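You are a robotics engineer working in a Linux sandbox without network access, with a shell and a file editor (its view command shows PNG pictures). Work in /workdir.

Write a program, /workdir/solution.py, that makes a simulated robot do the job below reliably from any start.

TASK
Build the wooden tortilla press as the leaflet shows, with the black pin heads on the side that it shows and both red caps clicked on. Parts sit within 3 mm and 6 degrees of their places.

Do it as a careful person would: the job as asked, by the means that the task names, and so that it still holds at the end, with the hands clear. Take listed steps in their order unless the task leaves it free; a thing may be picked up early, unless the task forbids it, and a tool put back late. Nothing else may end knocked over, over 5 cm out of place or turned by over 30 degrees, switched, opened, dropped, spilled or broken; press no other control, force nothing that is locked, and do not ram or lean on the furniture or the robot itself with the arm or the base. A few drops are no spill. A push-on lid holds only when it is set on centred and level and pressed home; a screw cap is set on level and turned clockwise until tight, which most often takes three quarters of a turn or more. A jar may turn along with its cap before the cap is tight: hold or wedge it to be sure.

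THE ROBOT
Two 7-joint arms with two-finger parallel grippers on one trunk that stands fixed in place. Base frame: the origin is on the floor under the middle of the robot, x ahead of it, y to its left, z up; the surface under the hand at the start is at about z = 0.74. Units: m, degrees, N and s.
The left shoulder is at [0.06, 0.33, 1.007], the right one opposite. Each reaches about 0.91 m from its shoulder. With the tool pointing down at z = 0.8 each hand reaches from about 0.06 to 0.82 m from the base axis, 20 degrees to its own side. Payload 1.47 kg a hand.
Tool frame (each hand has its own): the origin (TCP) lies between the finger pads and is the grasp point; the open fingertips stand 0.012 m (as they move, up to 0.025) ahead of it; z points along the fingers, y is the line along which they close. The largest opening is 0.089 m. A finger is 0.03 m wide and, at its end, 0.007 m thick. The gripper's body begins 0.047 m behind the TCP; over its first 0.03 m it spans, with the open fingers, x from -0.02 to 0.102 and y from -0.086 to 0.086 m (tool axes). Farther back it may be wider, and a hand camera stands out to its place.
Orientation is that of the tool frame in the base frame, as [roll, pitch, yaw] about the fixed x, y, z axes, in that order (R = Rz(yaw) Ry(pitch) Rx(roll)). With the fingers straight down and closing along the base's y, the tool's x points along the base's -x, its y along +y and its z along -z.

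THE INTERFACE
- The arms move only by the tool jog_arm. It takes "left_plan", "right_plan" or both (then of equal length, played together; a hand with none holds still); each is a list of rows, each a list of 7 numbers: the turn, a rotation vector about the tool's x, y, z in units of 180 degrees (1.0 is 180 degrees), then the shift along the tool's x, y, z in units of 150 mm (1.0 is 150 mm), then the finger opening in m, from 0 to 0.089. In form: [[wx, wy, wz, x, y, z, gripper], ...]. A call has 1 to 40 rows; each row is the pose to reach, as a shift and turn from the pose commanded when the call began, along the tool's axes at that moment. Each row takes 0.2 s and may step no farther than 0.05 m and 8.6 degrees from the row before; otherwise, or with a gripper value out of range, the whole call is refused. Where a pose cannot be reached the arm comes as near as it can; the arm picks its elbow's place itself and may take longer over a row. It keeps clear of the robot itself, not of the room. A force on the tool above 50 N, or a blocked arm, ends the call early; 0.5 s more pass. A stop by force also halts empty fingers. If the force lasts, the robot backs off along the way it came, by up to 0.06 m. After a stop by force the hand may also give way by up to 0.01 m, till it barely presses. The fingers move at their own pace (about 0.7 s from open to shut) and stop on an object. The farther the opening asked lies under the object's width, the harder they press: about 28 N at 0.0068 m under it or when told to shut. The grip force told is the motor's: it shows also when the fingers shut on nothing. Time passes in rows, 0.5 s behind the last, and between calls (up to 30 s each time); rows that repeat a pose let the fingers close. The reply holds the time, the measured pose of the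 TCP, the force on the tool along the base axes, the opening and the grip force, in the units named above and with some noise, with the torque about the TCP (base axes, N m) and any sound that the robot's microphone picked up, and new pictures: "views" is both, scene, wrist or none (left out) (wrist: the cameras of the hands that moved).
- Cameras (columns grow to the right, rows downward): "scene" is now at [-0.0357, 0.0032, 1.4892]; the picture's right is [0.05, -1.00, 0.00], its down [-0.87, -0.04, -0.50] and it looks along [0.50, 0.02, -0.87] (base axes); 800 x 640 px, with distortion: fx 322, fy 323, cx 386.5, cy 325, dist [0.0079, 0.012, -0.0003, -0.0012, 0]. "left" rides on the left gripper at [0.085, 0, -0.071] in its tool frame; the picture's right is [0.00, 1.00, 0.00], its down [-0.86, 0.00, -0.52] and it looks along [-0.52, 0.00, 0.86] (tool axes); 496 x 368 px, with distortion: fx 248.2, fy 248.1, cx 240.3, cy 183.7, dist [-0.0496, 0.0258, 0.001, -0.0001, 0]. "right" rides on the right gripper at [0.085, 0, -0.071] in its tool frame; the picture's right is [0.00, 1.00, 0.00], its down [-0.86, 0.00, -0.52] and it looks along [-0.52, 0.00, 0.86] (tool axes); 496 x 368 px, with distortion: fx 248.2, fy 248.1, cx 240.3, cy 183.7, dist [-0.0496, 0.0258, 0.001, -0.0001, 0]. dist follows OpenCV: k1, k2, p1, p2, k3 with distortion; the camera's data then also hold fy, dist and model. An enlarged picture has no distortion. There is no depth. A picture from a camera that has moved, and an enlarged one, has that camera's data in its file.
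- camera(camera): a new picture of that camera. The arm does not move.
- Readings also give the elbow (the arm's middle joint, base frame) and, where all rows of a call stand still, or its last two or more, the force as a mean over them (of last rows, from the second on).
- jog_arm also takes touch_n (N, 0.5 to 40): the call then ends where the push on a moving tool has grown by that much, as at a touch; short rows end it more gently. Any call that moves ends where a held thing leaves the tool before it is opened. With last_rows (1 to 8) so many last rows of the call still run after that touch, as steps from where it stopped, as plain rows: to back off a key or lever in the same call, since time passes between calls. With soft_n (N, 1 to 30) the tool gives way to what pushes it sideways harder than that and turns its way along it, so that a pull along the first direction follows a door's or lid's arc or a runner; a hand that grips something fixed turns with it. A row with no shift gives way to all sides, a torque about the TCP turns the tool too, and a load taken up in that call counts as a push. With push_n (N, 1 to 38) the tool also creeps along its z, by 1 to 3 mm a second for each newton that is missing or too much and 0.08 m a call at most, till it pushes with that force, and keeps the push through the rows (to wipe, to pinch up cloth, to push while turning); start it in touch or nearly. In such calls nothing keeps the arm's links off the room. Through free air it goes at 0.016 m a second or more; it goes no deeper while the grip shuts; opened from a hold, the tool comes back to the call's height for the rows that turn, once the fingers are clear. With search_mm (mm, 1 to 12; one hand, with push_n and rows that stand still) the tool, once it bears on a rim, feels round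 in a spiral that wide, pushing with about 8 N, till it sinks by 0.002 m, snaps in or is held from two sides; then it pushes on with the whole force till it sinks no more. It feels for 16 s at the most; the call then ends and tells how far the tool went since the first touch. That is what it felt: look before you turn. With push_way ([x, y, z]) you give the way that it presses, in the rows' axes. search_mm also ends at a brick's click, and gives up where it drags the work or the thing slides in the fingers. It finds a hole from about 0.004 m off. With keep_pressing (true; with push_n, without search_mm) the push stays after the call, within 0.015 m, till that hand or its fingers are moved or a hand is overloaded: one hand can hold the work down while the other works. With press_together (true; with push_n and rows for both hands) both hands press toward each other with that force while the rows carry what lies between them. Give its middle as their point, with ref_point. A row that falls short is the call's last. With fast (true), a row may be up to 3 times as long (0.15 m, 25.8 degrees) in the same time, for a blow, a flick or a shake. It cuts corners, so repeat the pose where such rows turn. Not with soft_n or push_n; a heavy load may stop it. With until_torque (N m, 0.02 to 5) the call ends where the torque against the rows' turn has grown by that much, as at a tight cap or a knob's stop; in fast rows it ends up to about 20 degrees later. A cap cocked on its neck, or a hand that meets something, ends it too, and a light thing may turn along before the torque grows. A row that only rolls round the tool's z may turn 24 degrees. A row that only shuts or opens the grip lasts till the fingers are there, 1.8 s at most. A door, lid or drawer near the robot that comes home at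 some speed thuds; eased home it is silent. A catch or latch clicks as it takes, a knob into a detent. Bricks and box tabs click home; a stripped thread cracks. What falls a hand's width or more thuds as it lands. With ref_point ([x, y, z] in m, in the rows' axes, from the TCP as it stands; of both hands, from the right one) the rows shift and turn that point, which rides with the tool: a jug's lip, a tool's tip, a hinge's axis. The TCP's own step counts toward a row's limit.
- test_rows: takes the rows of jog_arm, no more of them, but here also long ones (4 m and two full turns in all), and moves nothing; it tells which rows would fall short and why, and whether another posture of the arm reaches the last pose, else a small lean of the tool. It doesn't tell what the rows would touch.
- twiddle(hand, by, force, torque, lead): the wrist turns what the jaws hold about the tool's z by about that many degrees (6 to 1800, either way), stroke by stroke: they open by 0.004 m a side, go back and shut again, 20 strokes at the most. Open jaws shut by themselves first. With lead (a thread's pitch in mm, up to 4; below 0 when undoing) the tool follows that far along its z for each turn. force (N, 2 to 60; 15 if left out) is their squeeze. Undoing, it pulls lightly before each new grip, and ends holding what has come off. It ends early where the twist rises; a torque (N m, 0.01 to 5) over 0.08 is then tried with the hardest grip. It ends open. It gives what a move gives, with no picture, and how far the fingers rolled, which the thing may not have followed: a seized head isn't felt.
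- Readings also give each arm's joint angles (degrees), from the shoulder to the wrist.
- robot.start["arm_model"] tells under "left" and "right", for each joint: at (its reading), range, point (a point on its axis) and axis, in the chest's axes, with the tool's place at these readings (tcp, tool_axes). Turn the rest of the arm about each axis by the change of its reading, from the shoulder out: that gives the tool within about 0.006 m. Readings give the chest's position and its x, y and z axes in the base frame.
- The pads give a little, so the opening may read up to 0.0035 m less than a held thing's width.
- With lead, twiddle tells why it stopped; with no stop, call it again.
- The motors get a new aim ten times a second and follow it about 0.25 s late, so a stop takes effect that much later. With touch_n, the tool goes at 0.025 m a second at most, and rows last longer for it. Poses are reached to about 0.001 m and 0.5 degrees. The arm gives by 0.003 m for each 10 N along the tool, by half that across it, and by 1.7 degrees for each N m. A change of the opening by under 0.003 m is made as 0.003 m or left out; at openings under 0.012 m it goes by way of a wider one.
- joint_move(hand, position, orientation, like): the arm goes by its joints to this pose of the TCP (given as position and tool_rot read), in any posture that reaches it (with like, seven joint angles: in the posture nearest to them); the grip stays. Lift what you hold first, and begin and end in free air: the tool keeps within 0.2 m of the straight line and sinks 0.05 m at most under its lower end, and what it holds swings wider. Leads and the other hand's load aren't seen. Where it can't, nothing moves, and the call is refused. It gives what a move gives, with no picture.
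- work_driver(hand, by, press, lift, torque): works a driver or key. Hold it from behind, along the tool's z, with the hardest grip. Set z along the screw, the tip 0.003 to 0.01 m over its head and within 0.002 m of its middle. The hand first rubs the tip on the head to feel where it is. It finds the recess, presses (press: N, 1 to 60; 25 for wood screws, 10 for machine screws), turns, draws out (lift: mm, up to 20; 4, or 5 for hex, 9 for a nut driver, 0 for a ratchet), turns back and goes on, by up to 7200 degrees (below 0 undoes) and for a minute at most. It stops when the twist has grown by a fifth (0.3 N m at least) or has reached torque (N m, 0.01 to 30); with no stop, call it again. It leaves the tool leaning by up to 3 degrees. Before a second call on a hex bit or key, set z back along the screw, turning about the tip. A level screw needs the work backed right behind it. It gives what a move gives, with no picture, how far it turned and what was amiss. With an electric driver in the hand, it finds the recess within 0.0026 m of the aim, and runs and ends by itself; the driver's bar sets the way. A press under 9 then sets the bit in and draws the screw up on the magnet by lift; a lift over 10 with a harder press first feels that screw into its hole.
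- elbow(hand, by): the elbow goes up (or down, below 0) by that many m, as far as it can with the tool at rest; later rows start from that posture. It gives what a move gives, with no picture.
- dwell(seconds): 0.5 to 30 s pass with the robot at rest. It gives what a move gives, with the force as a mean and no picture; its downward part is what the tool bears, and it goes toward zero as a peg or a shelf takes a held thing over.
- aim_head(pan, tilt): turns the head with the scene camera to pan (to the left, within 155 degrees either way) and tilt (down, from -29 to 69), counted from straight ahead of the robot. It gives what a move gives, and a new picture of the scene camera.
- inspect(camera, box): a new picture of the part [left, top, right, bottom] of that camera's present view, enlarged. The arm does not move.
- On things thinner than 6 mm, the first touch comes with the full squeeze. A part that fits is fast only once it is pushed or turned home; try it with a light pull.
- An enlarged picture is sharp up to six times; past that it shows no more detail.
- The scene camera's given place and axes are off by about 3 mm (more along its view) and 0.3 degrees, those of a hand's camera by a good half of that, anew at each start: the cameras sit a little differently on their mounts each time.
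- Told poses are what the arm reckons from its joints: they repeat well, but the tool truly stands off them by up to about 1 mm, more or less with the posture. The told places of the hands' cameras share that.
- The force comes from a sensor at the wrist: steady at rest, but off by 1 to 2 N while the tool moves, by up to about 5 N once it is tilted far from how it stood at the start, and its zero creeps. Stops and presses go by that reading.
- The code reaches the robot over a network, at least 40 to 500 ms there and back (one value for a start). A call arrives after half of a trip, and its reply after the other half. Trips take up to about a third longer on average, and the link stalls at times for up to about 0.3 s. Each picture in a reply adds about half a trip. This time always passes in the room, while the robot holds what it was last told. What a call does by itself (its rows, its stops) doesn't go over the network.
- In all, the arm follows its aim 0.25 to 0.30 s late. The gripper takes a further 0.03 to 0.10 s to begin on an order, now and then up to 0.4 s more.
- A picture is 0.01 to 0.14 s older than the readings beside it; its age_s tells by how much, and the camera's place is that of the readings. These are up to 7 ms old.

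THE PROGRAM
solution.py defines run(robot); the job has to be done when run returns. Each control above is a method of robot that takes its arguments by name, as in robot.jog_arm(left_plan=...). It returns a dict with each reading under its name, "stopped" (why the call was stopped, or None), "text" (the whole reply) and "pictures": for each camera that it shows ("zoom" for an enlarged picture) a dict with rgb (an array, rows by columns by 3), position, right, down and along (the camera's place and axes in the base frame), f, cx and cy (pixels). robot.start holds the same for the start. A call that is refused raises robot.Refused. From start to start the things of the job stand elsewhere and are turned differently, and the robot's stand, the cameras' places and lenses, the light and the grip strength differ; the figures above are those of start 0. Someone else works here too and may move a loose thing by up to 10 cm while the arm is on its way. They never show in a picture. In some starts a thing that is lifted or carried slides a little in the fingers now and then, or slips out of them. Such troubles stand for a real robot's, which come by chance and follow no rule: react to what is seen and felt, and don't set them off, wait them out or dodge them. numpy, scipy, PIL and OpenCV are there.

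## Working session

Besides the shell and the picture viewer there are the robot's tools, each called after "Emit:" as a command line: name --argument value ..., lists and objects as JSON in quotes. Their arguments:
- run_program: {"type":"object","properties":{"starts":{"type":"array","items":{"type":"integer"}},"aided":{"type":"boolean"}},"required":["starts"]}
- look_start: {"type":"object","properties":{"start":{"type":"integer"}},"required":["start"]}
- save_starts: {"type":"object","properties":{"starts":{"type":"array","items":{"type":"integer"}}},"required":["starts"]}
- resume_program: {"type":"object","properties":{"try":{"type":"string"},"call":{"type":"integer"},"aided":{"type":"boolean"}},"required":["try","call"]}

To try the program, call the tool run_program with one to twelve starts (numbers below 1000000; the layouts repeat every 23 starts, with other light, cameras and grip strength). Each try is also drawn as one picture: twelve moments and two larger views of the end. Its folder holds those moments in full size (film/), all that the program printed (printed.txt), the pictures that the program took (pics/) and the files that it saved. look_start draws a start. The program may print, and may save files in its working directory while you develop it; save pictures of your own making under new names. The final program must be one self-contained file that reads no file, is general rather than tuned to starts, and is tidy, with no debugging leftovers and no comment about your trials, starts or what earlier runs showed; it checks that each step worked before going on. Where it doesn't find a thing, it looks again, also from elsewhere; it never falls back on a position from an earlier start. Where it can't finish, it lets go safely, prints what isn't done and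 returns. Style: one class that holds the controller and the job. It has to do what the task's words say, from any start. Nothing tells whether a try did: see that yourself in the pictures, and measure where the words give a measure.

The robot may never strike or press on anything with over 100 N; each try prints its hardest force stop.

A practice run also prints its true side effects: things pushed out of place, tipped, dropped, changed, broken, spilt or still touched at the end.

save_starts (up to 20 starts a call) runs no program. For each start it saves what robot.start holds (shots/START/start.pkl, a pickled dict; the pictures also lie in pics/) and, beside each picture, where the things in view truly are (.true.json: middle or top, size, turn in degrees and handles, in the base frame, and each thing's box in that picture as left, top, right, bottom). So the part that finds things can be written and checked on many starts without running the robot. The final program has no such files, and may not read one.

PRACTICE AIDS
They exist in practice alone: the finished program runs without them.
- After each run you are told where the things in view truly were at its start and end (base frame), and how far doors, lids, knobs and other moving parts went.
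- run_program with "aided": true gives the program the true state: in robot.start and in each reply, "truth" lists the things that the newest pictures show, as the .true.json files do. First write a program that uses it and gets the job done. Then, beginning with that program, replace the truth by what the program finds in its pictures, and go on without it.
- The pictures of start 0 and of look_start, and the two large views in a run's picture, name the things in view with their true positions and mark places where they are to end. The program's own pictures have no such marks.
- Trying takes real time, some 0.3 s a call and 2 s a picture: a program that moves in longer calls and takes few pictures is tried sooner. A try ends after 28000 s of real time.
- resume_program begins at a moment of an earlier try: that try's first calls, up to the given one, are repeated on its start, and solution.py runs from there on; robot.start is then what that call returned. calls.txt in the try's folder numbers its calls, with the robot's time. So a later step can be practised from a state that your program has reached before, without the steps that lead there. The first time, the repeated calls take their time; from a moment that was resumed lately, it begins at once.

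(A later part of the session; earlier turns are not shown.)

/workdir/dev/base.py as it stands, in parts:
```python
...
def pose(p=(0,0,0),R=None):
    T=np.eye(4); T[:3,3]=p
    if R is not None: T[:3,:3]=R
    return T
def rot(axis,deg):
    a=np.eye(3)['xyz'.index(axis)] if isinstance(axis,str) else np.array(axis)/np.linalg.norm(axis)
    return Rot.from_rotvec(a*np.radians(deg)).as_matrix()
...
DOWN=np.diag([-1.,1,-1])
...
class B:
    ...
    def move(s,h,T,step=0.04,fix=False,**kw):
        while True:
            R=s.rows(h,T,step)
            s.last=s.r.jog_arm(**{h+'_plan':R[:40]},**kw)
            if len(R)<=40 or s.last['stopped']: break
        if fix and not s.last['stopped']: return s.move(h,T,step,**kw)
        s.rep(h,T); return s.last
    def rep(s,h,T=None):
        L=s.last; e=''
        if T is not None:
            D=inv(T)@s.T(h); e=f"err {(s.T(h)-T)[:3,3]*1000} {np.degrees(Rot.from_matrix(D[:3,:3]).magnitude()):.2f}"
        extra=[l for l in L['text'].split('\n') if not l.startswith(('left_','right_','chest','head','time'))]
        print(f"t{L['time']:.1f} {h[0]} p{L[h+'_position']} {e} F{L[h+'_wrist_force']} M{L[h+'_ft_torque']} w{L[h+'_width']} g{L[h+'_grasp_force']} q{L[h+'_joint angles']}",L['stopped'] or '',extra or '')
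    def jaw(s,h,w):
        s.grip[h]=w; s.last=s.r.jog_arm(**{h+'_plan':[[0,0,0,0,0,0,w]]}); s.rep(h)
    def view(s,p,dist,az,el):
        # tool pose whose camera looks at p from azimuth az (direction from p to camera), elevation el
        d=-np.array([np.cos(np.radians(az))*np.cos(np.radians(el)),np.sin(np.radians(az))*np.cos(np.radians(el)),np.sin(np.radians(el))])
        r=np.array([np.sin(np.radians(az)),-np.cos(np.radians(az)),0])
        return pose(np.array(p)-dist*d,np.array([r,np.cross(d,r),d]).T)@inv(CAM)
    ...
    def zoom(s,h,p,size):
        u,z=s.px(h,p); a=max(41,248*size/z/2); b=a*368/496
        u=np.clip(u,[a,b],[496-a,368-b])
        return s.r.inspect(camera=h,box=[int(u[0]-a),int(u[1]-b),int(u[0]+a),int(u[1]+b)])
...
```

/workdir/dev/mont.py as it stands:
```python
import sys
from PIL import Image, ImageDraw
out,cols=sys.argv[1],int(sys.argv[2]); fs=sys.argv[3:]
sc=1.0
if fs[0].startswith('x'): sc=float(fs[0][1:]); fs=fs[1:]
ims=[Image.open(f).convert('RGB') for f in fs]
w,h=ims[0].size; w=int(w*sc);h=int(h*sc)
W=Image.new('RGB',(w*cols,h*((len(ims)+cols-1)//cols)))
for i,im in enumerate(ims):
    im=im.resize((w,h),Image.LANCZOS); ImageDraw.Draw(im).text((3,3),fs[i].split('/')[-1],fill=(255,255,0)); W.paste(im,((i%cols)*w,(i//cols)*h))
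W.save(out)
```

View /workdir/pics/m.png

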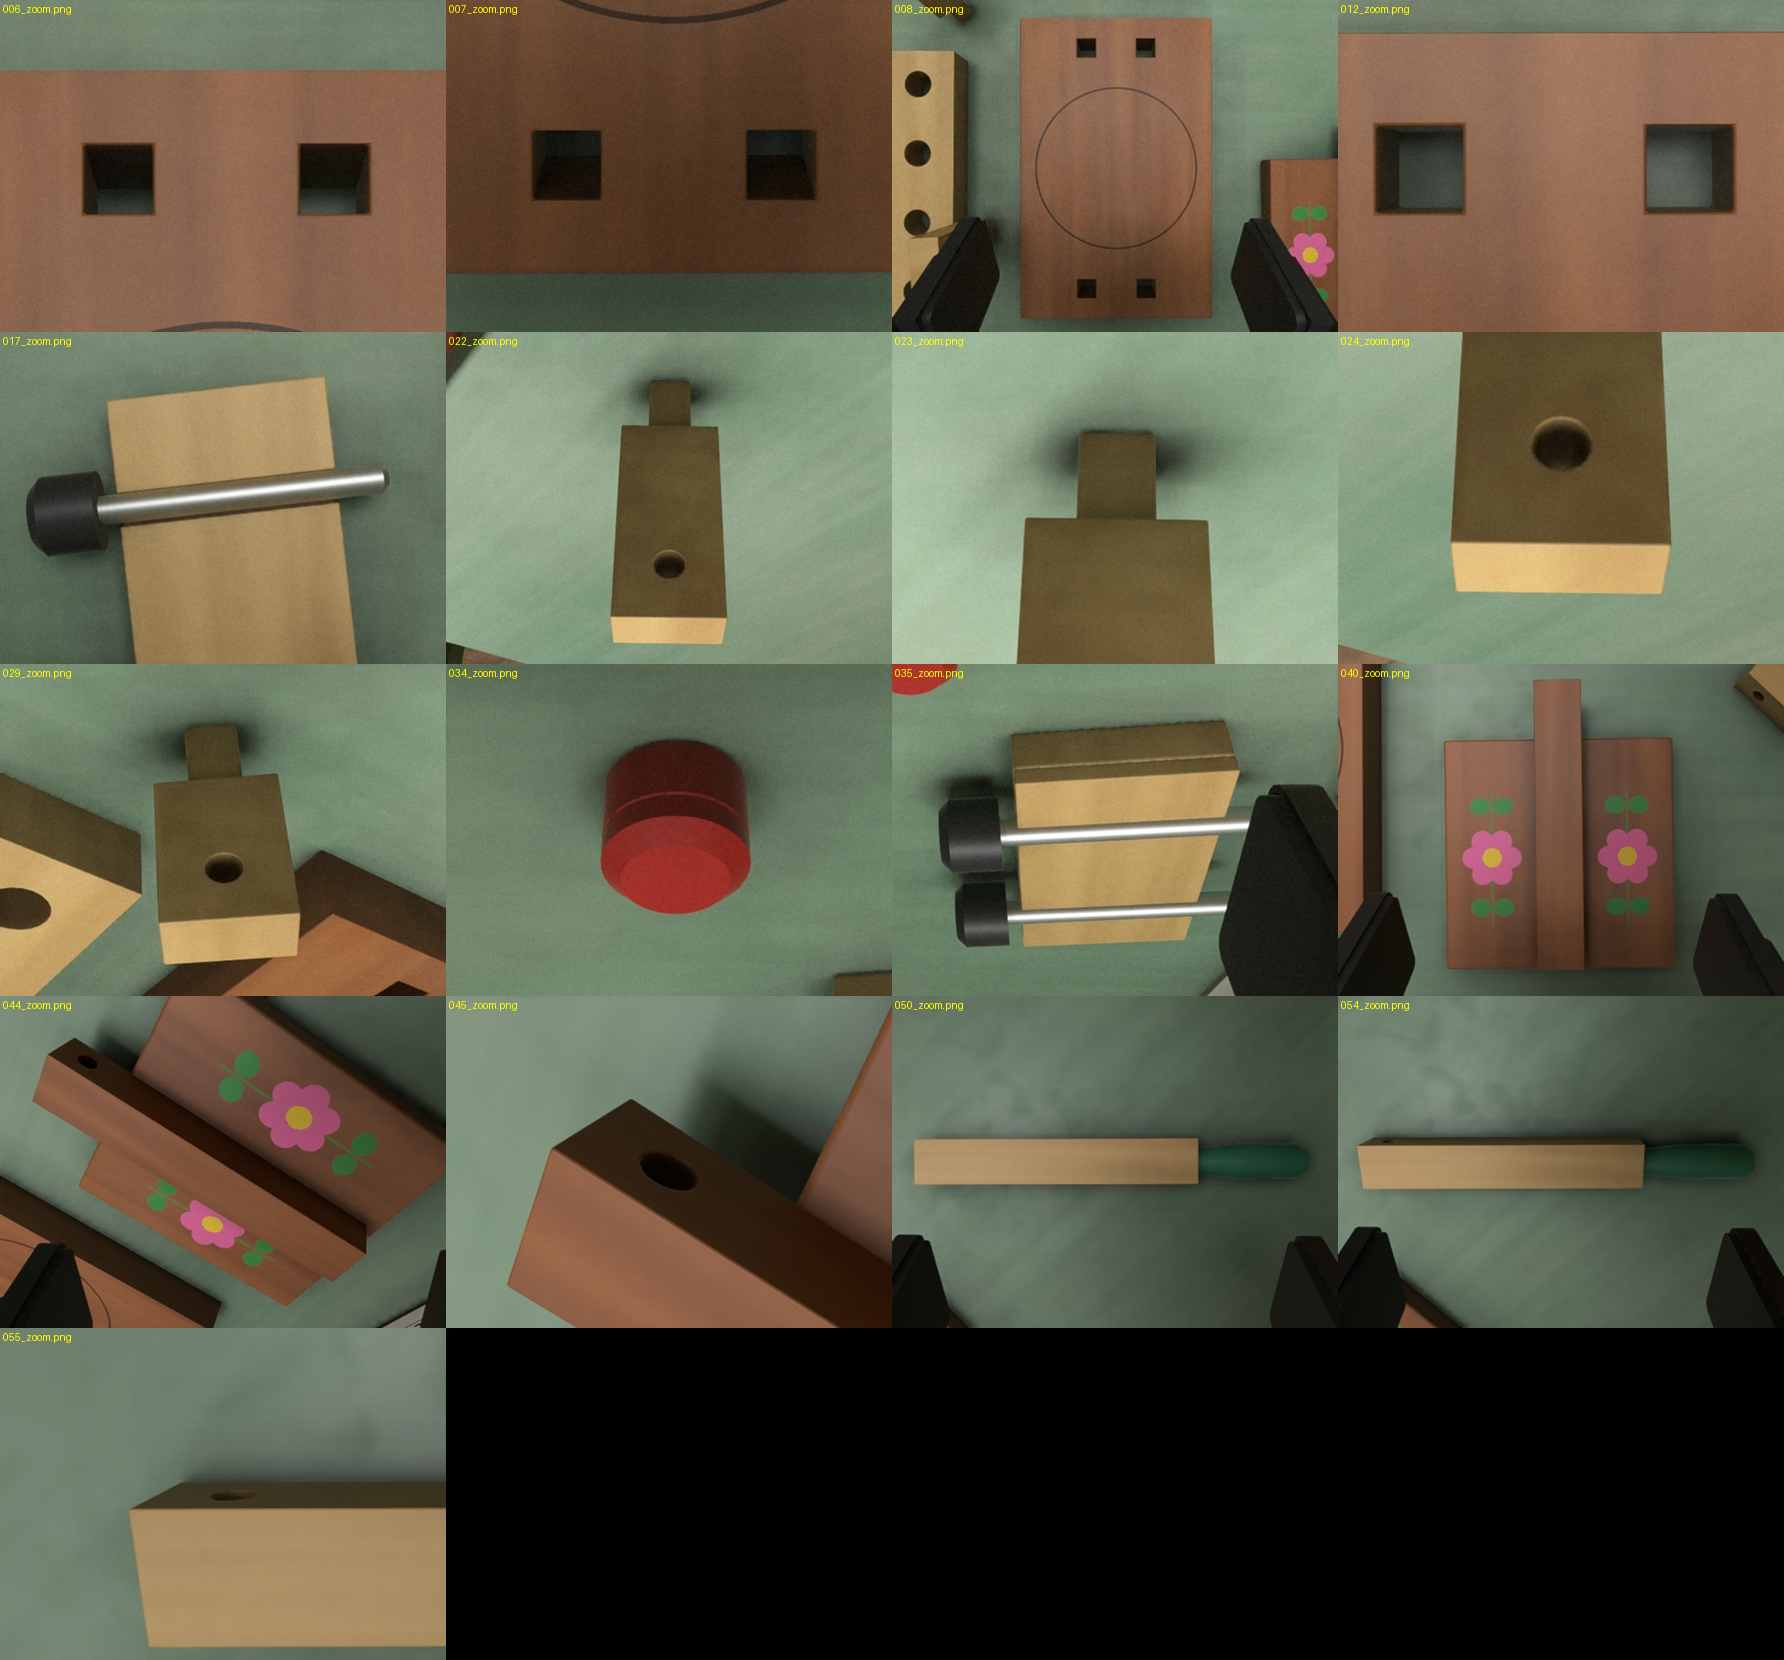

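```bash
cd /workdir/dev; cat > meas.py <<'E'
import numpy as np, json, cv2
from scipy.optimize import least_squares
from scipy.ndimage import map_coordinates, gaussian_filter
from scipy.spatial.transform import Rotation as Rot
np.set_printoptions(precision=2,suppress=True,linewidth=160)
def load(p):
    c=json.load(open(p+'.json')); c['rgb']=cv2.imread(p+'.png')[:,:,::-1].copy()
    c['R']=np.array([c['right'],c['down'],c['along']]); c['p']=np.array(c['position']); return c
def proj(c,P):
    q=(P-c['p'])@c['R'].T; return q[...,:2]/q[...,2:]*c['f']+[c['cx'],c['cy']]
def back(c,uv,p0,n):
    d=np.append((np.array(uv,float)-[c['cx'],c['cy']])/c['f'],1)@c['R']
    return c['p']+d*((np.array(p0)-c['p'])@n)/(d@n)
def seg(a,b,n=20):
    t=np.linspace(.12,.88,n)[:,None]; a=np.array(a,float);b=np.array(b,float); P=a+(b-a)*t; return P,np.tile((b-a)/np.linalg.norm(b-a),(n,1))
def poly(pts): return [seg(pts[i],pts[(i+1)%len(pts)]) for i in range(len(pts))]
def circ(c,u,v,r,a0=0,a1=360,n=40):
    t=np.radians(np.linspace(a0,a1,n))[:,None];u=np.array(u);v=np.array(v)
    return np.array(c)+r*(np.cos(t)*u+np.sin(t)*v), -np.sin(t)*u+np.cos(t)*v
def fit(cs,model,x0,names,out,rng=(10,6,3,2,2)):
    x=np.array(x0,float)
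    def pts(x,i):
        E=model(x,i); P=np.vstack([e[0] for e in E]);T=np.vstack([e[1] for e in E])
        R=Rot.from_euler('z',x[3],degrees=True).as_matrix()
        return (P@R.T+x[:3])/1000,T@R.T
    for r in rng:
        M=[]
        for i,c in enumerate(cs):
            im=gaussian_filter(np.sqrt(c['rgb'].astype(float)),(1,1,0))
            P,T=pts(x,i);u=proj(c,P);t=proj(c,P+T*1e-4)-u;t/=np.linalg.norm(t,axis=1)[:,None];n=t[:,::-1]*[1,-1]
            s=np.arange(-r-1,r+1.01,.1);q=u[:,None]+n[:,None]*s[:,None]
            v=np.stack([map_coordinates(im[...,k],[q[...,1],q[...,0]],order=3,mode='nearest') for k in range(3)],-1)
            g=np.linalg.norm(np.gradient(v,axis=1),axis=-1);k=g.argmax(1)
            ok=(u>3).all(1)&(u<np.array(im.shape[1::-1])-3).all(1)
            M.append((u+n*s[k][:,None],n,ok))
        def res(x): return np.concatenate([((proj(c,pts(x,i)[0])-m[0])*m[1]).sum(1)*m[2] for i,(c,m) in enumerate(zip(cs,M))]+[(x-x0)*.02])
        o=least_squares(res,x,loss='cauchy',f_scale=max(.4,r/4));x=o.x
    print(out,dict(zip(['x','y','z','yaw']+names,np.round(x,2).tolist())),'med',np.median(abs(o.fun)))
    ims=[]
    for i,c in enumerate(cs):
        im=c['rgb'][:,:,::-1].copy()
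        for u in proj(c,pts(x,i)[0]): cv2.circle(im,tuple(int(round(a)) for a in u),0,(255,255,0),-1)
        ims.append(im)
    cv2.imwrite('/workdir/pics/'+out+'.png',np.hstack(ims)); return x
E
cat > m1.py <<'E'
from meas import *
D='/workdir/runs/004_start0/pics/%03d_zoom'
def rect(cx,cy,a,b,z): return poly([(cx-a,cy-b,z),(cx+a,cy-b,z),(cx+a,cy+b,z),(cx-a,cy+b,z)])
def board(x,i):
    E=rect(0,0,125,80,28)
    for (hx,hy,hs) in ((x[4],x[5],x[6]),(x[7],x[8],x[9])):
        E+=rect(hx,hy,hs/2,hs/2,28)+rect(hx,-hy,hs/2,hs/2,28)
    return E
fit([load(D%i) for i in (8,6,7)],board,[412,-4,740,0,100,25,16,-100,25,16],list('abcdef'),'board',rng=(14,10,6,3,2))
def post(H):
  def f(x,i):
    X=9
    E=poly([(X,-17,x[4]),(X,17,x[4]),(X,17,H),(X,-17,H)])+poly([(X,-17,H),(X,17,H),(-X,17,H),(-X,-17,H)])[1:]
    t=x[5]/2
    E+=[seg((t,-t,0),(t,t,0)),seg((t,t,0),(t,t,20)),seg((t,-t,0),(t,-t,20)),circ((X,0,H-x[6]),(0,1,0),(0,0,1),x[7]/2)]
    return E
  return f
fit([load(D%i) for i in (22,23,24)],post(98),[268,-379,740,128,25,15,16,10],['sh','ten','hole','dia'],'tall',rng=(18,14,10,6,3,2))
fit([load(D%i) for i in (29,)],post(72),[270,-145,740,219,25,15,16,10],['sh','ten','hole','dia'],'short',rng=(18,14,10,6,3,2))
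def lid(x,i):
    E=rect(0,0,96,x[4]/2,44)
    a=x[5];h=x[6]
    E+=[seg((96,80,h),(a,80,h)),seg((96,-80,h),(a,-80,h)),seg((a,80,h),(a,20,h)),seg((96,80,h),(96,20,h))]
    if i==0: E+=[seg((a,-80,h),(a,-20,h)),seg((96,-80,h),(96,-20,h))]
    else: E+=[circ((-96+x[7],x[4]/2,x[8]),(1,0,0),(0,0,1),x[9]/2),seg((-96,x[4]/2,h),(-60,x[4]/2,h)),seg((-96,x[4]/2,h),(-96,x[4]/2,44))]
    return E
fit([load(D%i) for i in (40,44,45)],lid,[467,209,740,1,30,-62,20,14,32,10],['rib','plate0','plateh','hx','hz','dia'],'lid',rng=(18,14,10,6,3,2))
def lever(x,i):
    E=poly([(-131,-15,24),(x[4],-15,24),(x[4],15,24),(-131,15,24)])
    if i: E+=[seg((-131,15,0),(-70,15,0)),circ((-131+x[5],15,x[6]),(1,0,0),(0,0,1),x[7]/2)]
    return E
fit([load(D%i) for i in (50,54,55)],lever,[437,445,740,47,57,16,12,10],['end','hx','hz','dia'],'lever',rng=(14,10,6,3,2))
c=load(D%17); n=np.array([0,0,1.])
for uv in [(30,200),(108,196),(433,162),(70,158),(80,245),(250,167),(253,188)]: print(uv,back(c,uv,(0,0,.756),n)*1000)
E
python m1.py; cd ..; python -c "
import cv2,numpy as np
I=[cv2.imread(f'pics/{n}.png') for n in ('board','tall','lid','lever')]
cv2.imwrite('pics/m.png',np.vstack(I))"
```

```text
board {'x': 412.37, 'y': -4.49, 'z': 738.38, 'yaw': 0.28, 'a': 99.99, 'b': 24.82, 'c': 16.02, 'd': -100.09, 'e': 24.71, 'f': 16.04} med 0.09772750241297704
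tall {'x': 269.0, 'y': -380.97, 'z': 738.6, 'yaw': 126.85, 'sh': 24.22, 'ten': 14.99, 'hole': 17.7, 'dia': 9.29} med 0.1400393891475885
short {'x': 271.7, 'y': -145.14, 'z': 738.33, 'yaw': 219.25, 'sh': 24.61, 'ten': 15.1, 'hole': 15.51, 'dia': 9.25} med 0.22063813301383667
lid {'x': 465.47, 'y': 207.53, 'z': 737.96, 'yaw': 1.09, 'rib': 29.69, 'plate0': -63.89, 'plateh': 19.9, 'hx': 13.91, 'hz': 32.12, 'dia': 9.02} med 0.28130091996893253
lever {'x': 434.86, 'y': 444.42, 'z': 738.35, 'yaw': 47.28, 'end': 55.59, 'hx': 22.1, 'hz': 23.75, 'dia': 1.03} med 0.19587353798574014
(30, 200) [ 538.57 -328.72  756.  ]
(108, 196) [ 537.47 -309.68  756.  ]
(433, 162) [ 528.65 -230.42  756.  ]
(70, 158) [ 528.25 -319.01  756.  ]
(80, 245) [ 549.48 -316.45  756.  ]
(250, 167) [ 530.16 -275.05  756.  ]
(253, 188) [ 535.28 -274.29  756.  ]
```

View /workdir/pics/m.png

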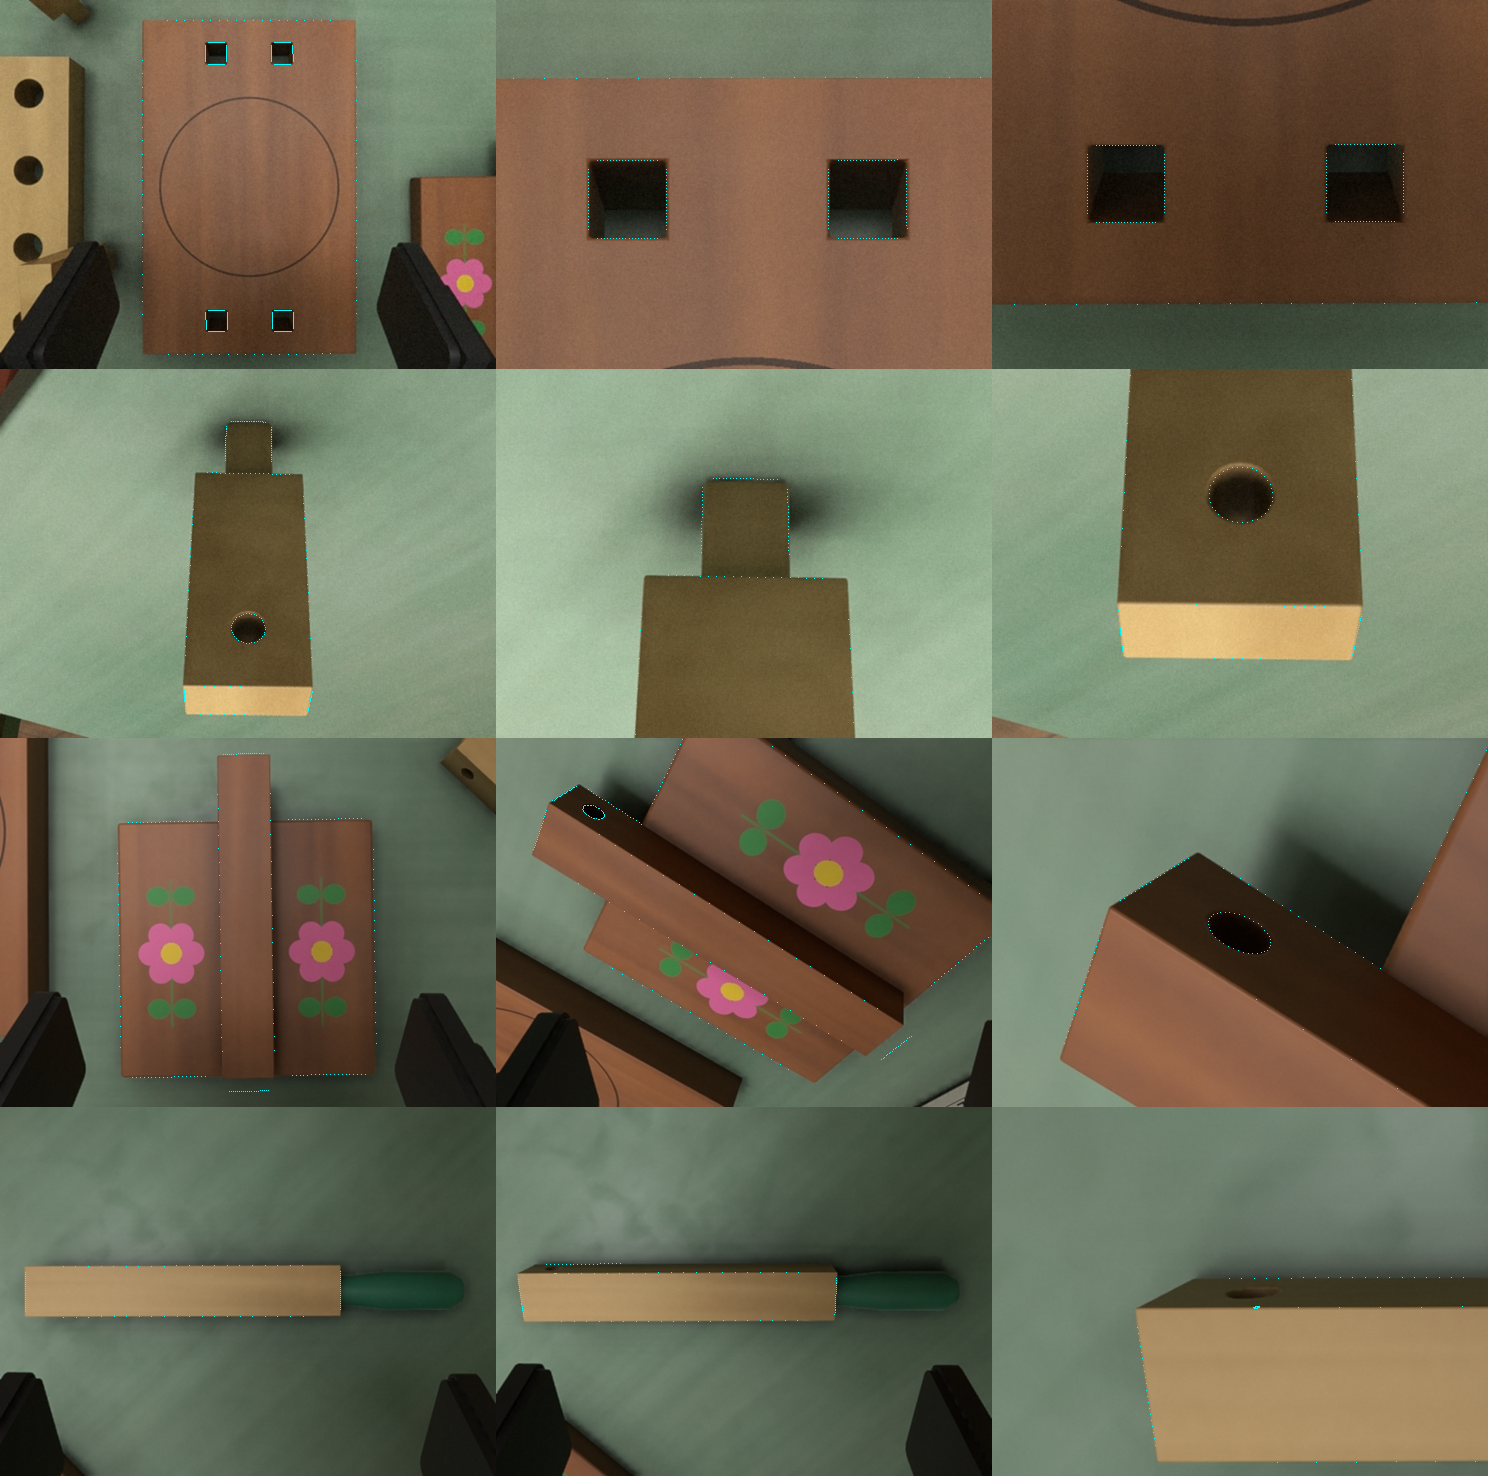

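```bash
cd /workdir/dev; cat > kin.py <<'E'
class Kin:
    def __init__(s,m,chest=(0,0,1.007)):
        s.at=np.radians(m['at']); s.lim=np.radians(m['range']); s.pt=np.array(m['point'])+chest
        s.ax=np.array(m['axis']); s.ax/=np.linalg.norm(s.ax,axis=1)[:,None]
        s.T0=pose(np.array(m['tcp'])+chest,Rot.from_matrix(np.array(m['tool_axes']).T).as_matrix())
    def fk(s,q):
        q=np.atleast_2d(q);n=len(q);R=np.tile(np.eye(3),(n,1,1));t=np.zeros((n,3));P=[];A=[]
        for j in range(7):
            P.append(R@s.pt[j]+t);A.append(R@s.ax[j])
            R=R@Rot.from_rotvec(np.outer(q[:,j]-s.at[j],s.ax[j])).as_matrix();t=P[-1]-R@s.pt[j]
        T=np.tile(np.eye(4),(n,1,1));T[:,:3,:3]=R@s.T0[:3,:3];T[:,:3,3]=R@s.T0[:3,3]+t
        return T,np.stack(P,1),np.stack(A,1)
    def ik(s,G,q,it=80):
        q=np.array(np.atleast_2d(q))
        for i in range(it):
            T,P,A=s.fk(q)
            e=np.hstack([G[...,:3,3]-T[:,:3,3],.3*Rot.from_matrix(G[...,:3,:3]@T[:,:3,:3].transpose(0,2,1)).as_rotvec()])
            J=np.concatenate([np.cross(A,T[:,None,:3,3]-P),.3*A],2)
            d=(J@np.linalg.solve(J.transpose(0,2,1)@J+1e-4*np.eye(6),e[...,None]))[...,0]
            q=np.clip(q+d/np.maximum(1,abs(d).max(1,keepdims=True)/.3),s.lim[:,0]+.05,s.lim[:,1]-.05)
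        return q,np.linalg.norm(e,axis=1)
def jm(b,h,T,seed=None,up=1.0):
    K=Kin(b.r.start['arm_model'][h]); rng=np.random.default_rng(0)
    S=np.radians([0,0,0,100,0,90,0]+rng.uniform(-1,1,(60,7))*[100,50,70,30,60,30,170])
    q,e=K.ik(T,S); _,P,_=K.fk(q)
    cost=e*1e3-up*P[:,3,2]*10+((q[:,[0,2,4]]**2).sum(1))*.1+10*(q[:,5]<0)
    q=np.degrees(q[cost.argmin()]); t0=b.last['time']; q0=b.last[h+'_joint angles']
    try: b.last=b.r.joint_move(hand=h,position=list(map(float,T[:3,3])),orientation=list(map(float,Rot.from_matrix(T[:3,:3]).as_euler('xyz',degrees=True))),like=list(map(float,q)))
    except b.r.Refused as x: print('REFUSED',x,q)
    print('like',q.round(1),'ikerr',e[cost.argmin()].round(4),'dq',abs(q-q0).max().round(),'dt',round(b.last['time']-t0,1)); b.rep(h,T)
E
cat > e2.py <<'E'
def run(robot):
    b=B(robot)
    jm(b,'left',pose([0.3,0.45,1.1],DOWN))
    h='right'
    # elbow drift
    jm(b,h,pose([0.55,-0.1,0.95],DOWN)); print(b.last['right_elbow'])
    for k in range(3):
        b.move(h,pose([0.55,-0.1,0.9+0.05*(k%2)],DOWN),step=0.01); print(b.last['right_elbow'])
    jm(b,h,pose([0.55,-0.1,0.95],DOWN@rot('z',120))); print(b.last['right_elbow'])
    for k in range(2):
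        b.move(h,pose([0.55,-0.1,0.9+0.05*(k%2)],DOWN@rot('z',120)),step=0.01); print(b.last['right_elbow'])
    # gripper seen by the left camera
    G=pose([0.42,-0.1,0.97],DOWN@rot('z',90))
    jm(b,h,G)
    jm(b,'left',b.view([0.42,-0.1,1.02],0.3,90,5)); 
    for w in (0.089,0.03):
        b.jaw(h,w); b.zoom('left',[0.42,-0.1,1.03],0.24); robot.camera(camera='right')
    robot.camera(camera='left')
    G=pose([0.42,-0.1,0.97],DOWN); jm(b,h,G)
    b.zoom('left',[0.40,-0.1,1.03],0.26);robot.camera(camera='left')
    robot.camera(camera='scene')
    jm(b,h,pose([0.3,-0.45,1.1],DOWN))
    p=[0.437,0.445,0.752]
    jm(b,'left',pose([0.35,0.35,1.05],DOWN))
    jm(b,'left',b.view([0.37,0.37,0.752],0.24,-43,40));b.zoom('left',[0.36,0.36,0.752],0.07);b.zoom('left',[0.5,0.51,0.752],0.12)
    jm(b,'left',pose([0.3,0.55,1.15],DOWN))
    robot.camera(camera='scene')
E
./mk base.py kin.py e2.py
```

```text
(no output)
```

Emit:
run_program --starts '[0]'

```text
start 0: the program ran to its end; ended at 60 s after 28 calls; force stops 0; side effects: none; picture: runs/005_start0/film.png
truly, at the start (base frame, m): press board middle [0.412, -0.004, 0.754], turned -90.0 degrees; short hinge post middle [0.27, -0.145, 0.776], turned 39.0 degrees; short hinge post middle [0.228, 0.043, 0.776], turned -175.0 degrees; tall lever post middle [0.268, -0.379, 0.789], turned -52.0 degrees; tall lever post middle [0.472, -0.12, 0.789], turned -87.0 degrees; painted press lid middle [0.467, 0.209, 0.762], turned 91.0 degrees; press lever middle [0.437, 0.445, 0.752], turned -43.0 degrees; steel pin middle [0.535, -0.278, 0.756], turned -173.0 degrees; steel pin middle [0.594, -0.27, 0.756], turned -173.0 degrees; red end cap middle [0.404, -0.234, 0.749], turned -39.0 degrees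; red end cap middle [0.458, -0.336, 0.749], turned 72.0 degrees; parts block middle [0.43, -0.17, 0.753], turned -90.0 degrees; pin rest middle [0.564, -0.27, 0.748], turned -83.0 degrees; leaflet middle [0.723, 0.018, 0.873], turned -94.0 degrees
truly, at the end (base frame, m): press board middle [0.412, -0.004, 0.754], turned -90.0 degrees; short hinge post middle [0.27, -0.145, 0.776], turned 39.0 degrees; short hinge post middle [0.228, 0.043, 0.776], turned -175.0 degrees; tall lever post middle [0.268, -0.379, 0.789], turned -52.0 degrees; tall lever post middle [0.472, -0.12, 0.789], turned -87.0 degrees; painted press lid middle [0.467, 0.209, 0.762], turned 91.0 degrees; press lever middle [0.437, 0.445, 0.752], turned -43.0 degrees; steel pin middle [0.535, -0.278, 0.756], turned -173.0 degrees; steel pin middle [0.594, -0.27, 0.756], turned -173.0 degrees; red end cap middle [0.404, -0.234, 0.749], turned -39.0 degrees; red end cap middle [0.458, -0.336, 0.749], turned 72.0 degrees
 0.3, 0.2] M[-0.04, 0.01, 0.0] w0.0888 g0.1 q[22.5, 17.2, 3.0, 106.5, -1.1, 56.0, -34.1]  ["right joints allow a turn about the tool's z of: [220.0, -150.0]"]
[0.185, -0.2749, 1.2711]
t23.0 r p[0.5502, -0.0997, 0.9504] err [0.2 0.3 0.4] 0.36 F[0.0, 0.2, 0.0] M[-0.02, -0.01, -0.02] w0.0888 g0.1 q[22.4, 14.5, 3.2, 101.4, -1.2, 64.3, -34.0]  ["right joints allow a turn about the tool's z of: [210.0, -140.0]"]
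[0.174, -0.28, 1.2769]
like [ 21.1  -8.2  11.  125.2   1.7  62.8 -58.8] ikerr 0.0 dq 25.0 dt 1.8
t24.8 r p[0.4199, -0.1001, 0.9704] err [-0.1 -0.1  0.4] 0.33 F[0.0, 0.2, 0.0] M[-0.02, -0.01, -0.01] w0.0888 g0.1 q[24.3, -8.4, 8.0, 125.6, 1.2, 62.4, -58.5]  
like [ 12.1 -20.7  -1.8 134.3  58.2  68.   76. ] ikerr 0.0 dq 79.0 dt 2.7
t27.5 l p[0.4198, 0.0911, 1.0728] err [-0.2    -0.3118 -0.1975] 0.16 F[0.5, 0.0, 0.7] M[0.11, 0.06, -0.06] w0.0888 g0.1 q[11.1, -20.6, -0.9, 134.3, 58.3, 68.3, 76.0]  
t28.6 r p[0.4199, -0.1002, 0.9702]  F[0.0, 0.4, 0.2] M[-0.06, -0.01, -0.01] w0.0888 g0.0 q[24.3, -8.3, 7.9, 125.4, 1.2, 62.6, -58.4]  ["right joints allow a turn about the tool's z of: [240.0, -120.0]"]
t31.4 r p[0.42, -0.1002, 0.9702]  F[-0.1, 0.5, 0.1] M[-0.07, -0.02, 0.01] w0.0304 g0.0 q[24.3, -8.3, 7.9, 125.4, 1.2, 62.6, -58.4]  ["right joints allow a turn about the tool's z of: [240.0, -120.0]"]
like [  16.9   -8.3   15.   125.2    2.4   62.8 -149.4] ikerr 0.0 dq 91.0 dt 4.7
t36.1 r p[0.4197, -0.0997, 0.9702] err [-0.3  0.3  0.2] 0.28 F[-0.2, 0.2, 0.2] M[-0.04, -0.04, 0.0] w0.0304 g0.0 q[18.5, -8.3, 13.4, 125.3, 2.4, 62.7, -149.5]  
like [-21.  -40.3  -3.5 129.4  -2.3  90.8 156.3] ikerr 0.0 dq 306.0 dt 8.9
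t45.0 r p[0.2998, -0.45, 1.1001] err [-0.2  0.   0.1] 0.22 F[0.0, 0.3, 0.1] M[-0.03, 0.0, -0.01] w0.0304 g0.1 q[-23.3, -40.3, -2.0, 129.4, -1.4, 90.8, 155.3]  
like [-11.9 -37.5   5.8 135.9   3.6  81.4 172.1] ikerr 0.0 dq 96.0 dt 3.3
t48.3 l p[0.3498, 0.3499, 1.0506] err [-0.2 -0.1  0.6] 0.22 F[0.5, 0.1, 0.0] M[-0.02, 0.07, 0.0] w0.0888 g0.0 q[-12.1, -37.4, 5.8, 135.8, 3.7, 81.6, 171.9]  
like [  6.8   0.9   1.5 132.2 -11.9  63.2 -27.8] ikerr 0.0 dq 200.0 dt 5.0
t53.3 l p[0.429, 0.3146, 0.8667] err [ 0.1739 -0.5437  0.0649] 0.32 F[0.4, -0.6, -0.1] M[0.09, 0.04, -0.01] w0.0888 g0.0 q[7.8, 0.9, 0.5, 132.1, -11.8, 63.2, -28.1]  
like [-20.5 -28.2 -15.1 112.1  -7.1  95.2 145.5] ikerr 0.0 dq 174.0 dt 5.6
t58.9 l p[0.2997, 0.5502, 1.1507] err [-0.3  0.2  0.7] 0.28 F[0.2, 0.1, 0.0] M[-0.01, 0.02, 0.0] w0.0888 g0.1 q[-22.9, -28.0, -13.6, 112.2, -6.2, 95.0, 144.7]
```

```bash
cd /workdir; R=$(ls -d runs/* | tail -1); python dev/mont.py pics/m.png 3 $(ls $R/pics/*.png | grep -v 000_ | grep -v scene); ls $R/pics/*.png; cat $R/printed.txt | cut -c1-200
```

```text
runs/005_start0/pics/000_left.png
runs/005_start0/pics/000_right.png
runs/005_start0/pics/000_scene.png
runs/005_start0/pics/016_zoom.png
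runs/005_start0/pics/017_right.png
runs/005_start0/pics/020_zoom.png
runs/005_start0/pics/021_right.png
runs/005_start0/pics/022_left.png
runs/005_start0/pics/024_zoom.png
runs/005_start0/pics/026_left.png
runs/005_start0/pics/027_scene.png
runs/005_start0/pics/033_zoom.png
runs/005_start0/pics/034_zoom.png
runs/005_start0/pics/037_scene.png
like [-21.  -40.3  -3.5 129.4  -2.3  90.8 156.3] ikerr 0.0 dq 310.0 dt 7.0
t7.0 l p[0.3002, 0.4501, 1.1007] err [0.2 0.1 0.7] 0.22 F[0.2, -0.3, -0.3] M[0.04, 0.03, 0.01] w0.0888 g0.0 q[-23.7, -40.1, -1.9, 129.3, -1.0, 90.9, 154.9]  
like [  16.9   14.6    9.2  101.7   -2.6   64.  -153.1] ikerr 0.0 dq 64.0 dt 2.5
t9.5 r p[0.55, -0.0999, 0.9495] err [ 0.   0.1 -0.5] 0.10 F[0.0, 0.5, 0.1] M[-0.07, -0.02, 0.0] w0.0888 g0.1 q[16.5, 14.5, 9.6, 101.8, -2.7, 63.9, -152.9]  
[0.1761, -0.286, 1.2782]
t11.4 r p[0.5497, -0.1, 0.9005] err [-0.3  0.   0.5] 0.14 F[0.1, 0.1, 0.1] M[-0.01, 0.01, 0.0] w0.0888 g0.1 q[16.5, 17.3, 9.6, 106.3, -3.5, 56.6, -152.3]  ["right joints allow a turn about the tool's 
[0.189, -0.2829, 1.2709]
t13.4 r p[0.55, -0.1003, 0.9497] err [ 0.  -0.3 -0.3] 0.14 F[0.2, 0.1, -0.1] M[-0.01, 0.02, -0.01] w0.0888 g0.0 q[16.1, 14.5, 10.1, 101.9, -2.9, 63.8, -152.8]  ["right joints allow a turn about the to
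[0.176, -0.287, 1.2779]
t15.3 r p[0.5494, -0.1001, 0.9] err [-0.6 -0.1  0. ] 0.14 F[0.1, 0.1, 0.1] M[-0.01, 0.0, 0.0] w0.0888 g0.1 q[16.0, 17.4, 10.2, 106.4, -3.7, 56.5, -152.2]  ["right joints allow a turn about the tool's 
[0.1889, -0.283, 1.2711]
like [ 20.1  14.4   5.6 101.7  -1.5  63.9 -33.8] ikerr 0.0 dq 118.0 dt 3.5
t18.8 r p[0.5497, -0.0999, 0.9503] err [-0.3  0.1  0.3] 0.22 F[0.2, 0.1, 0.1] M[-0.01, 0.01, -0.01] w0.0888 g0.1 q[22.5, 14.4, 2.9, 101.7, -0.6, 64.0, -34.3]  
[0.1731, -0.28, 1.278]
t20.9 r p[0.5504, -0.0997, 0.8994] err [ 0.4  0.3 -0.6] 0.28 F[0.1, 0.3, 0.2] M[-0.04, 0.01, 0.0] w0.0888 g0.1 q[22.5, 17.2, 3.0, 106.5, -1.1, 56.0, -34.1]  ["right joints allow a turn about the tool'
[0.185, -0.2749, 1.2711]
t23.0 r p[0.5502, -0.0997, 0.9504] err [0.2 0.3 0.4] 0.36 F[0.0, 0.2, 0.0] M[-0.02, -0.01, -0.02] w0.0888 g0.1 q[22.4, 14.5, 3.2, 101.4, -1.2, 64.3, -34.0]  ["right joints allow a turn about the tool'
[0.174, -0.28, 1.2769]
like [ 21.1  -8.2  11.  125.2   1.7  62.8 -58.8] ikerr 0.0 dq 25.0 dt 1.8
t24.8 r p[0.4199, -0.1001, 0.9704] err [-0.1 -0.1  0.4] 0.33 F[0.0, 0.2, 0.0] M[-0.02, -0.01, -0.01] w0.0888 g0.1 q[24.3, -8.4, 8.0, 125.6, 1.2, 62.4, -58.5]  
like [ 12.1 -20.7  -1.8 134.3  58.2  68.   76. ] ikerr 0.0 dq 79.0 dt 2.7
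t27.5 l p[0.4198, 0.0911, 1.0728] err [-0.2    -0.3118 -0.1975] 0.16 F[0.5, 0.0, 0.7] M[0.11, 0.06, -0.06] w0.0888 g0.1 q[11.1, -20.6, -0.9, 134.3, 58.3, 68.3, 76.0]  
t28.6 r p[0.4199, -0.1002, 0.9702]  F[0.0, 0.4, 0.2] M[-0.06, -0.01, -0.01] w0.0888 g0.0 q[24.3, -8.3, 7.9, 125.4, 1.2, 62.6, -58.4]  ["right joints allow a turn about the tool's z of: [240.0, -120.0]
t31.4 r p[0.42, -0.1002, 0.9702]  F[-0.1, 0.5, 0.1] M[-0.07, -0.02, 0.01] w0.0304 g0.0 q[24.3, -8.3, 7.9, 125.4, 1.2, 62.6, -58.4]  ["right joints allow a turn about the tool's z of: [240.0, -120.0]"]
like [  16.9   -8.3   15.   125.2    2.4   62.8 -149.4] ikerr 0.0 dq 91.0 dt 4.7
t36.1 r p[0.4197, -0.0997, 0.9702] err [-0.3  0.3  0.2] 0.28 F[-0.2, 0.2, 0.2] M[-0.04, -0.04, 0.0] w0.0304 g0.0 q[18.5, -8.3, 13.4, 125.3, 2.4, 62.7, -149.5]  
like [-21.  -40.3  -3.5 129.4  -2.3  90.8 156.3] ikerr 0.0 dq 306.0 dt 8.9
t45.0 r p[0.2998, -0.45, 1.1001] err [-0.2  0.   0.1] 0.22 F[0.0, 0.3, 0.1] M[-0.03, 0.0, -0.01] w0.0304 g0.1 q[-23.3, -40.3, -2.0, 129.4, -1.4, 90.8, 155.3]  
like [-11.9 -37.5   5.8 135.9   3.6  81.4 172.1] ikerr 0.0 dq 96.0 dt 3.3
t48.3 l p[0.3498, 0.3499, 1.0506] err [-0.2 -0.1  0.6] 0.22 F[0.5, 0.1, 0.0] M[-0.02, 0.07, 0.0] w0.0888 g0.0 q[-12.1, -37.4, 5.8, 135.8, 3.7, 81.6, 171.9]  
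like [  6.8   0.9   1.5 132.2 -11.9  63.2 -27.8] ikerr 0.0 dq 200.0 dt 5.0
t53.3 l p[0.429, 0.3146, 0.8667] err [ 0.1739 -0.5437  0.0649] 0.32 F[0.4, -0.6, -0.1] M[0.09, 0.04, -0.01] w0.0888 g0.0 q[7.8, 0.9, 0.5, 132.1, -11.8, 63.2, -28.1]  
like [-20.5 -28.2 -15.1 112.1  -7.1  95.2 145.5] ikerr 0.0 dq 174.0 dt 5.6
t58.9 l p[0.2997, 0.5502, 1.1507] err [-0.3  0.2  0.7] 0.28 F[0.2, 0.1, 0.0] M[-0.01, 0.02, 0.0] w0.0888 g0.1 q[-22.9, -28.0, -13.6, 112.2, -6.2, 95.0, 144.7]  
```

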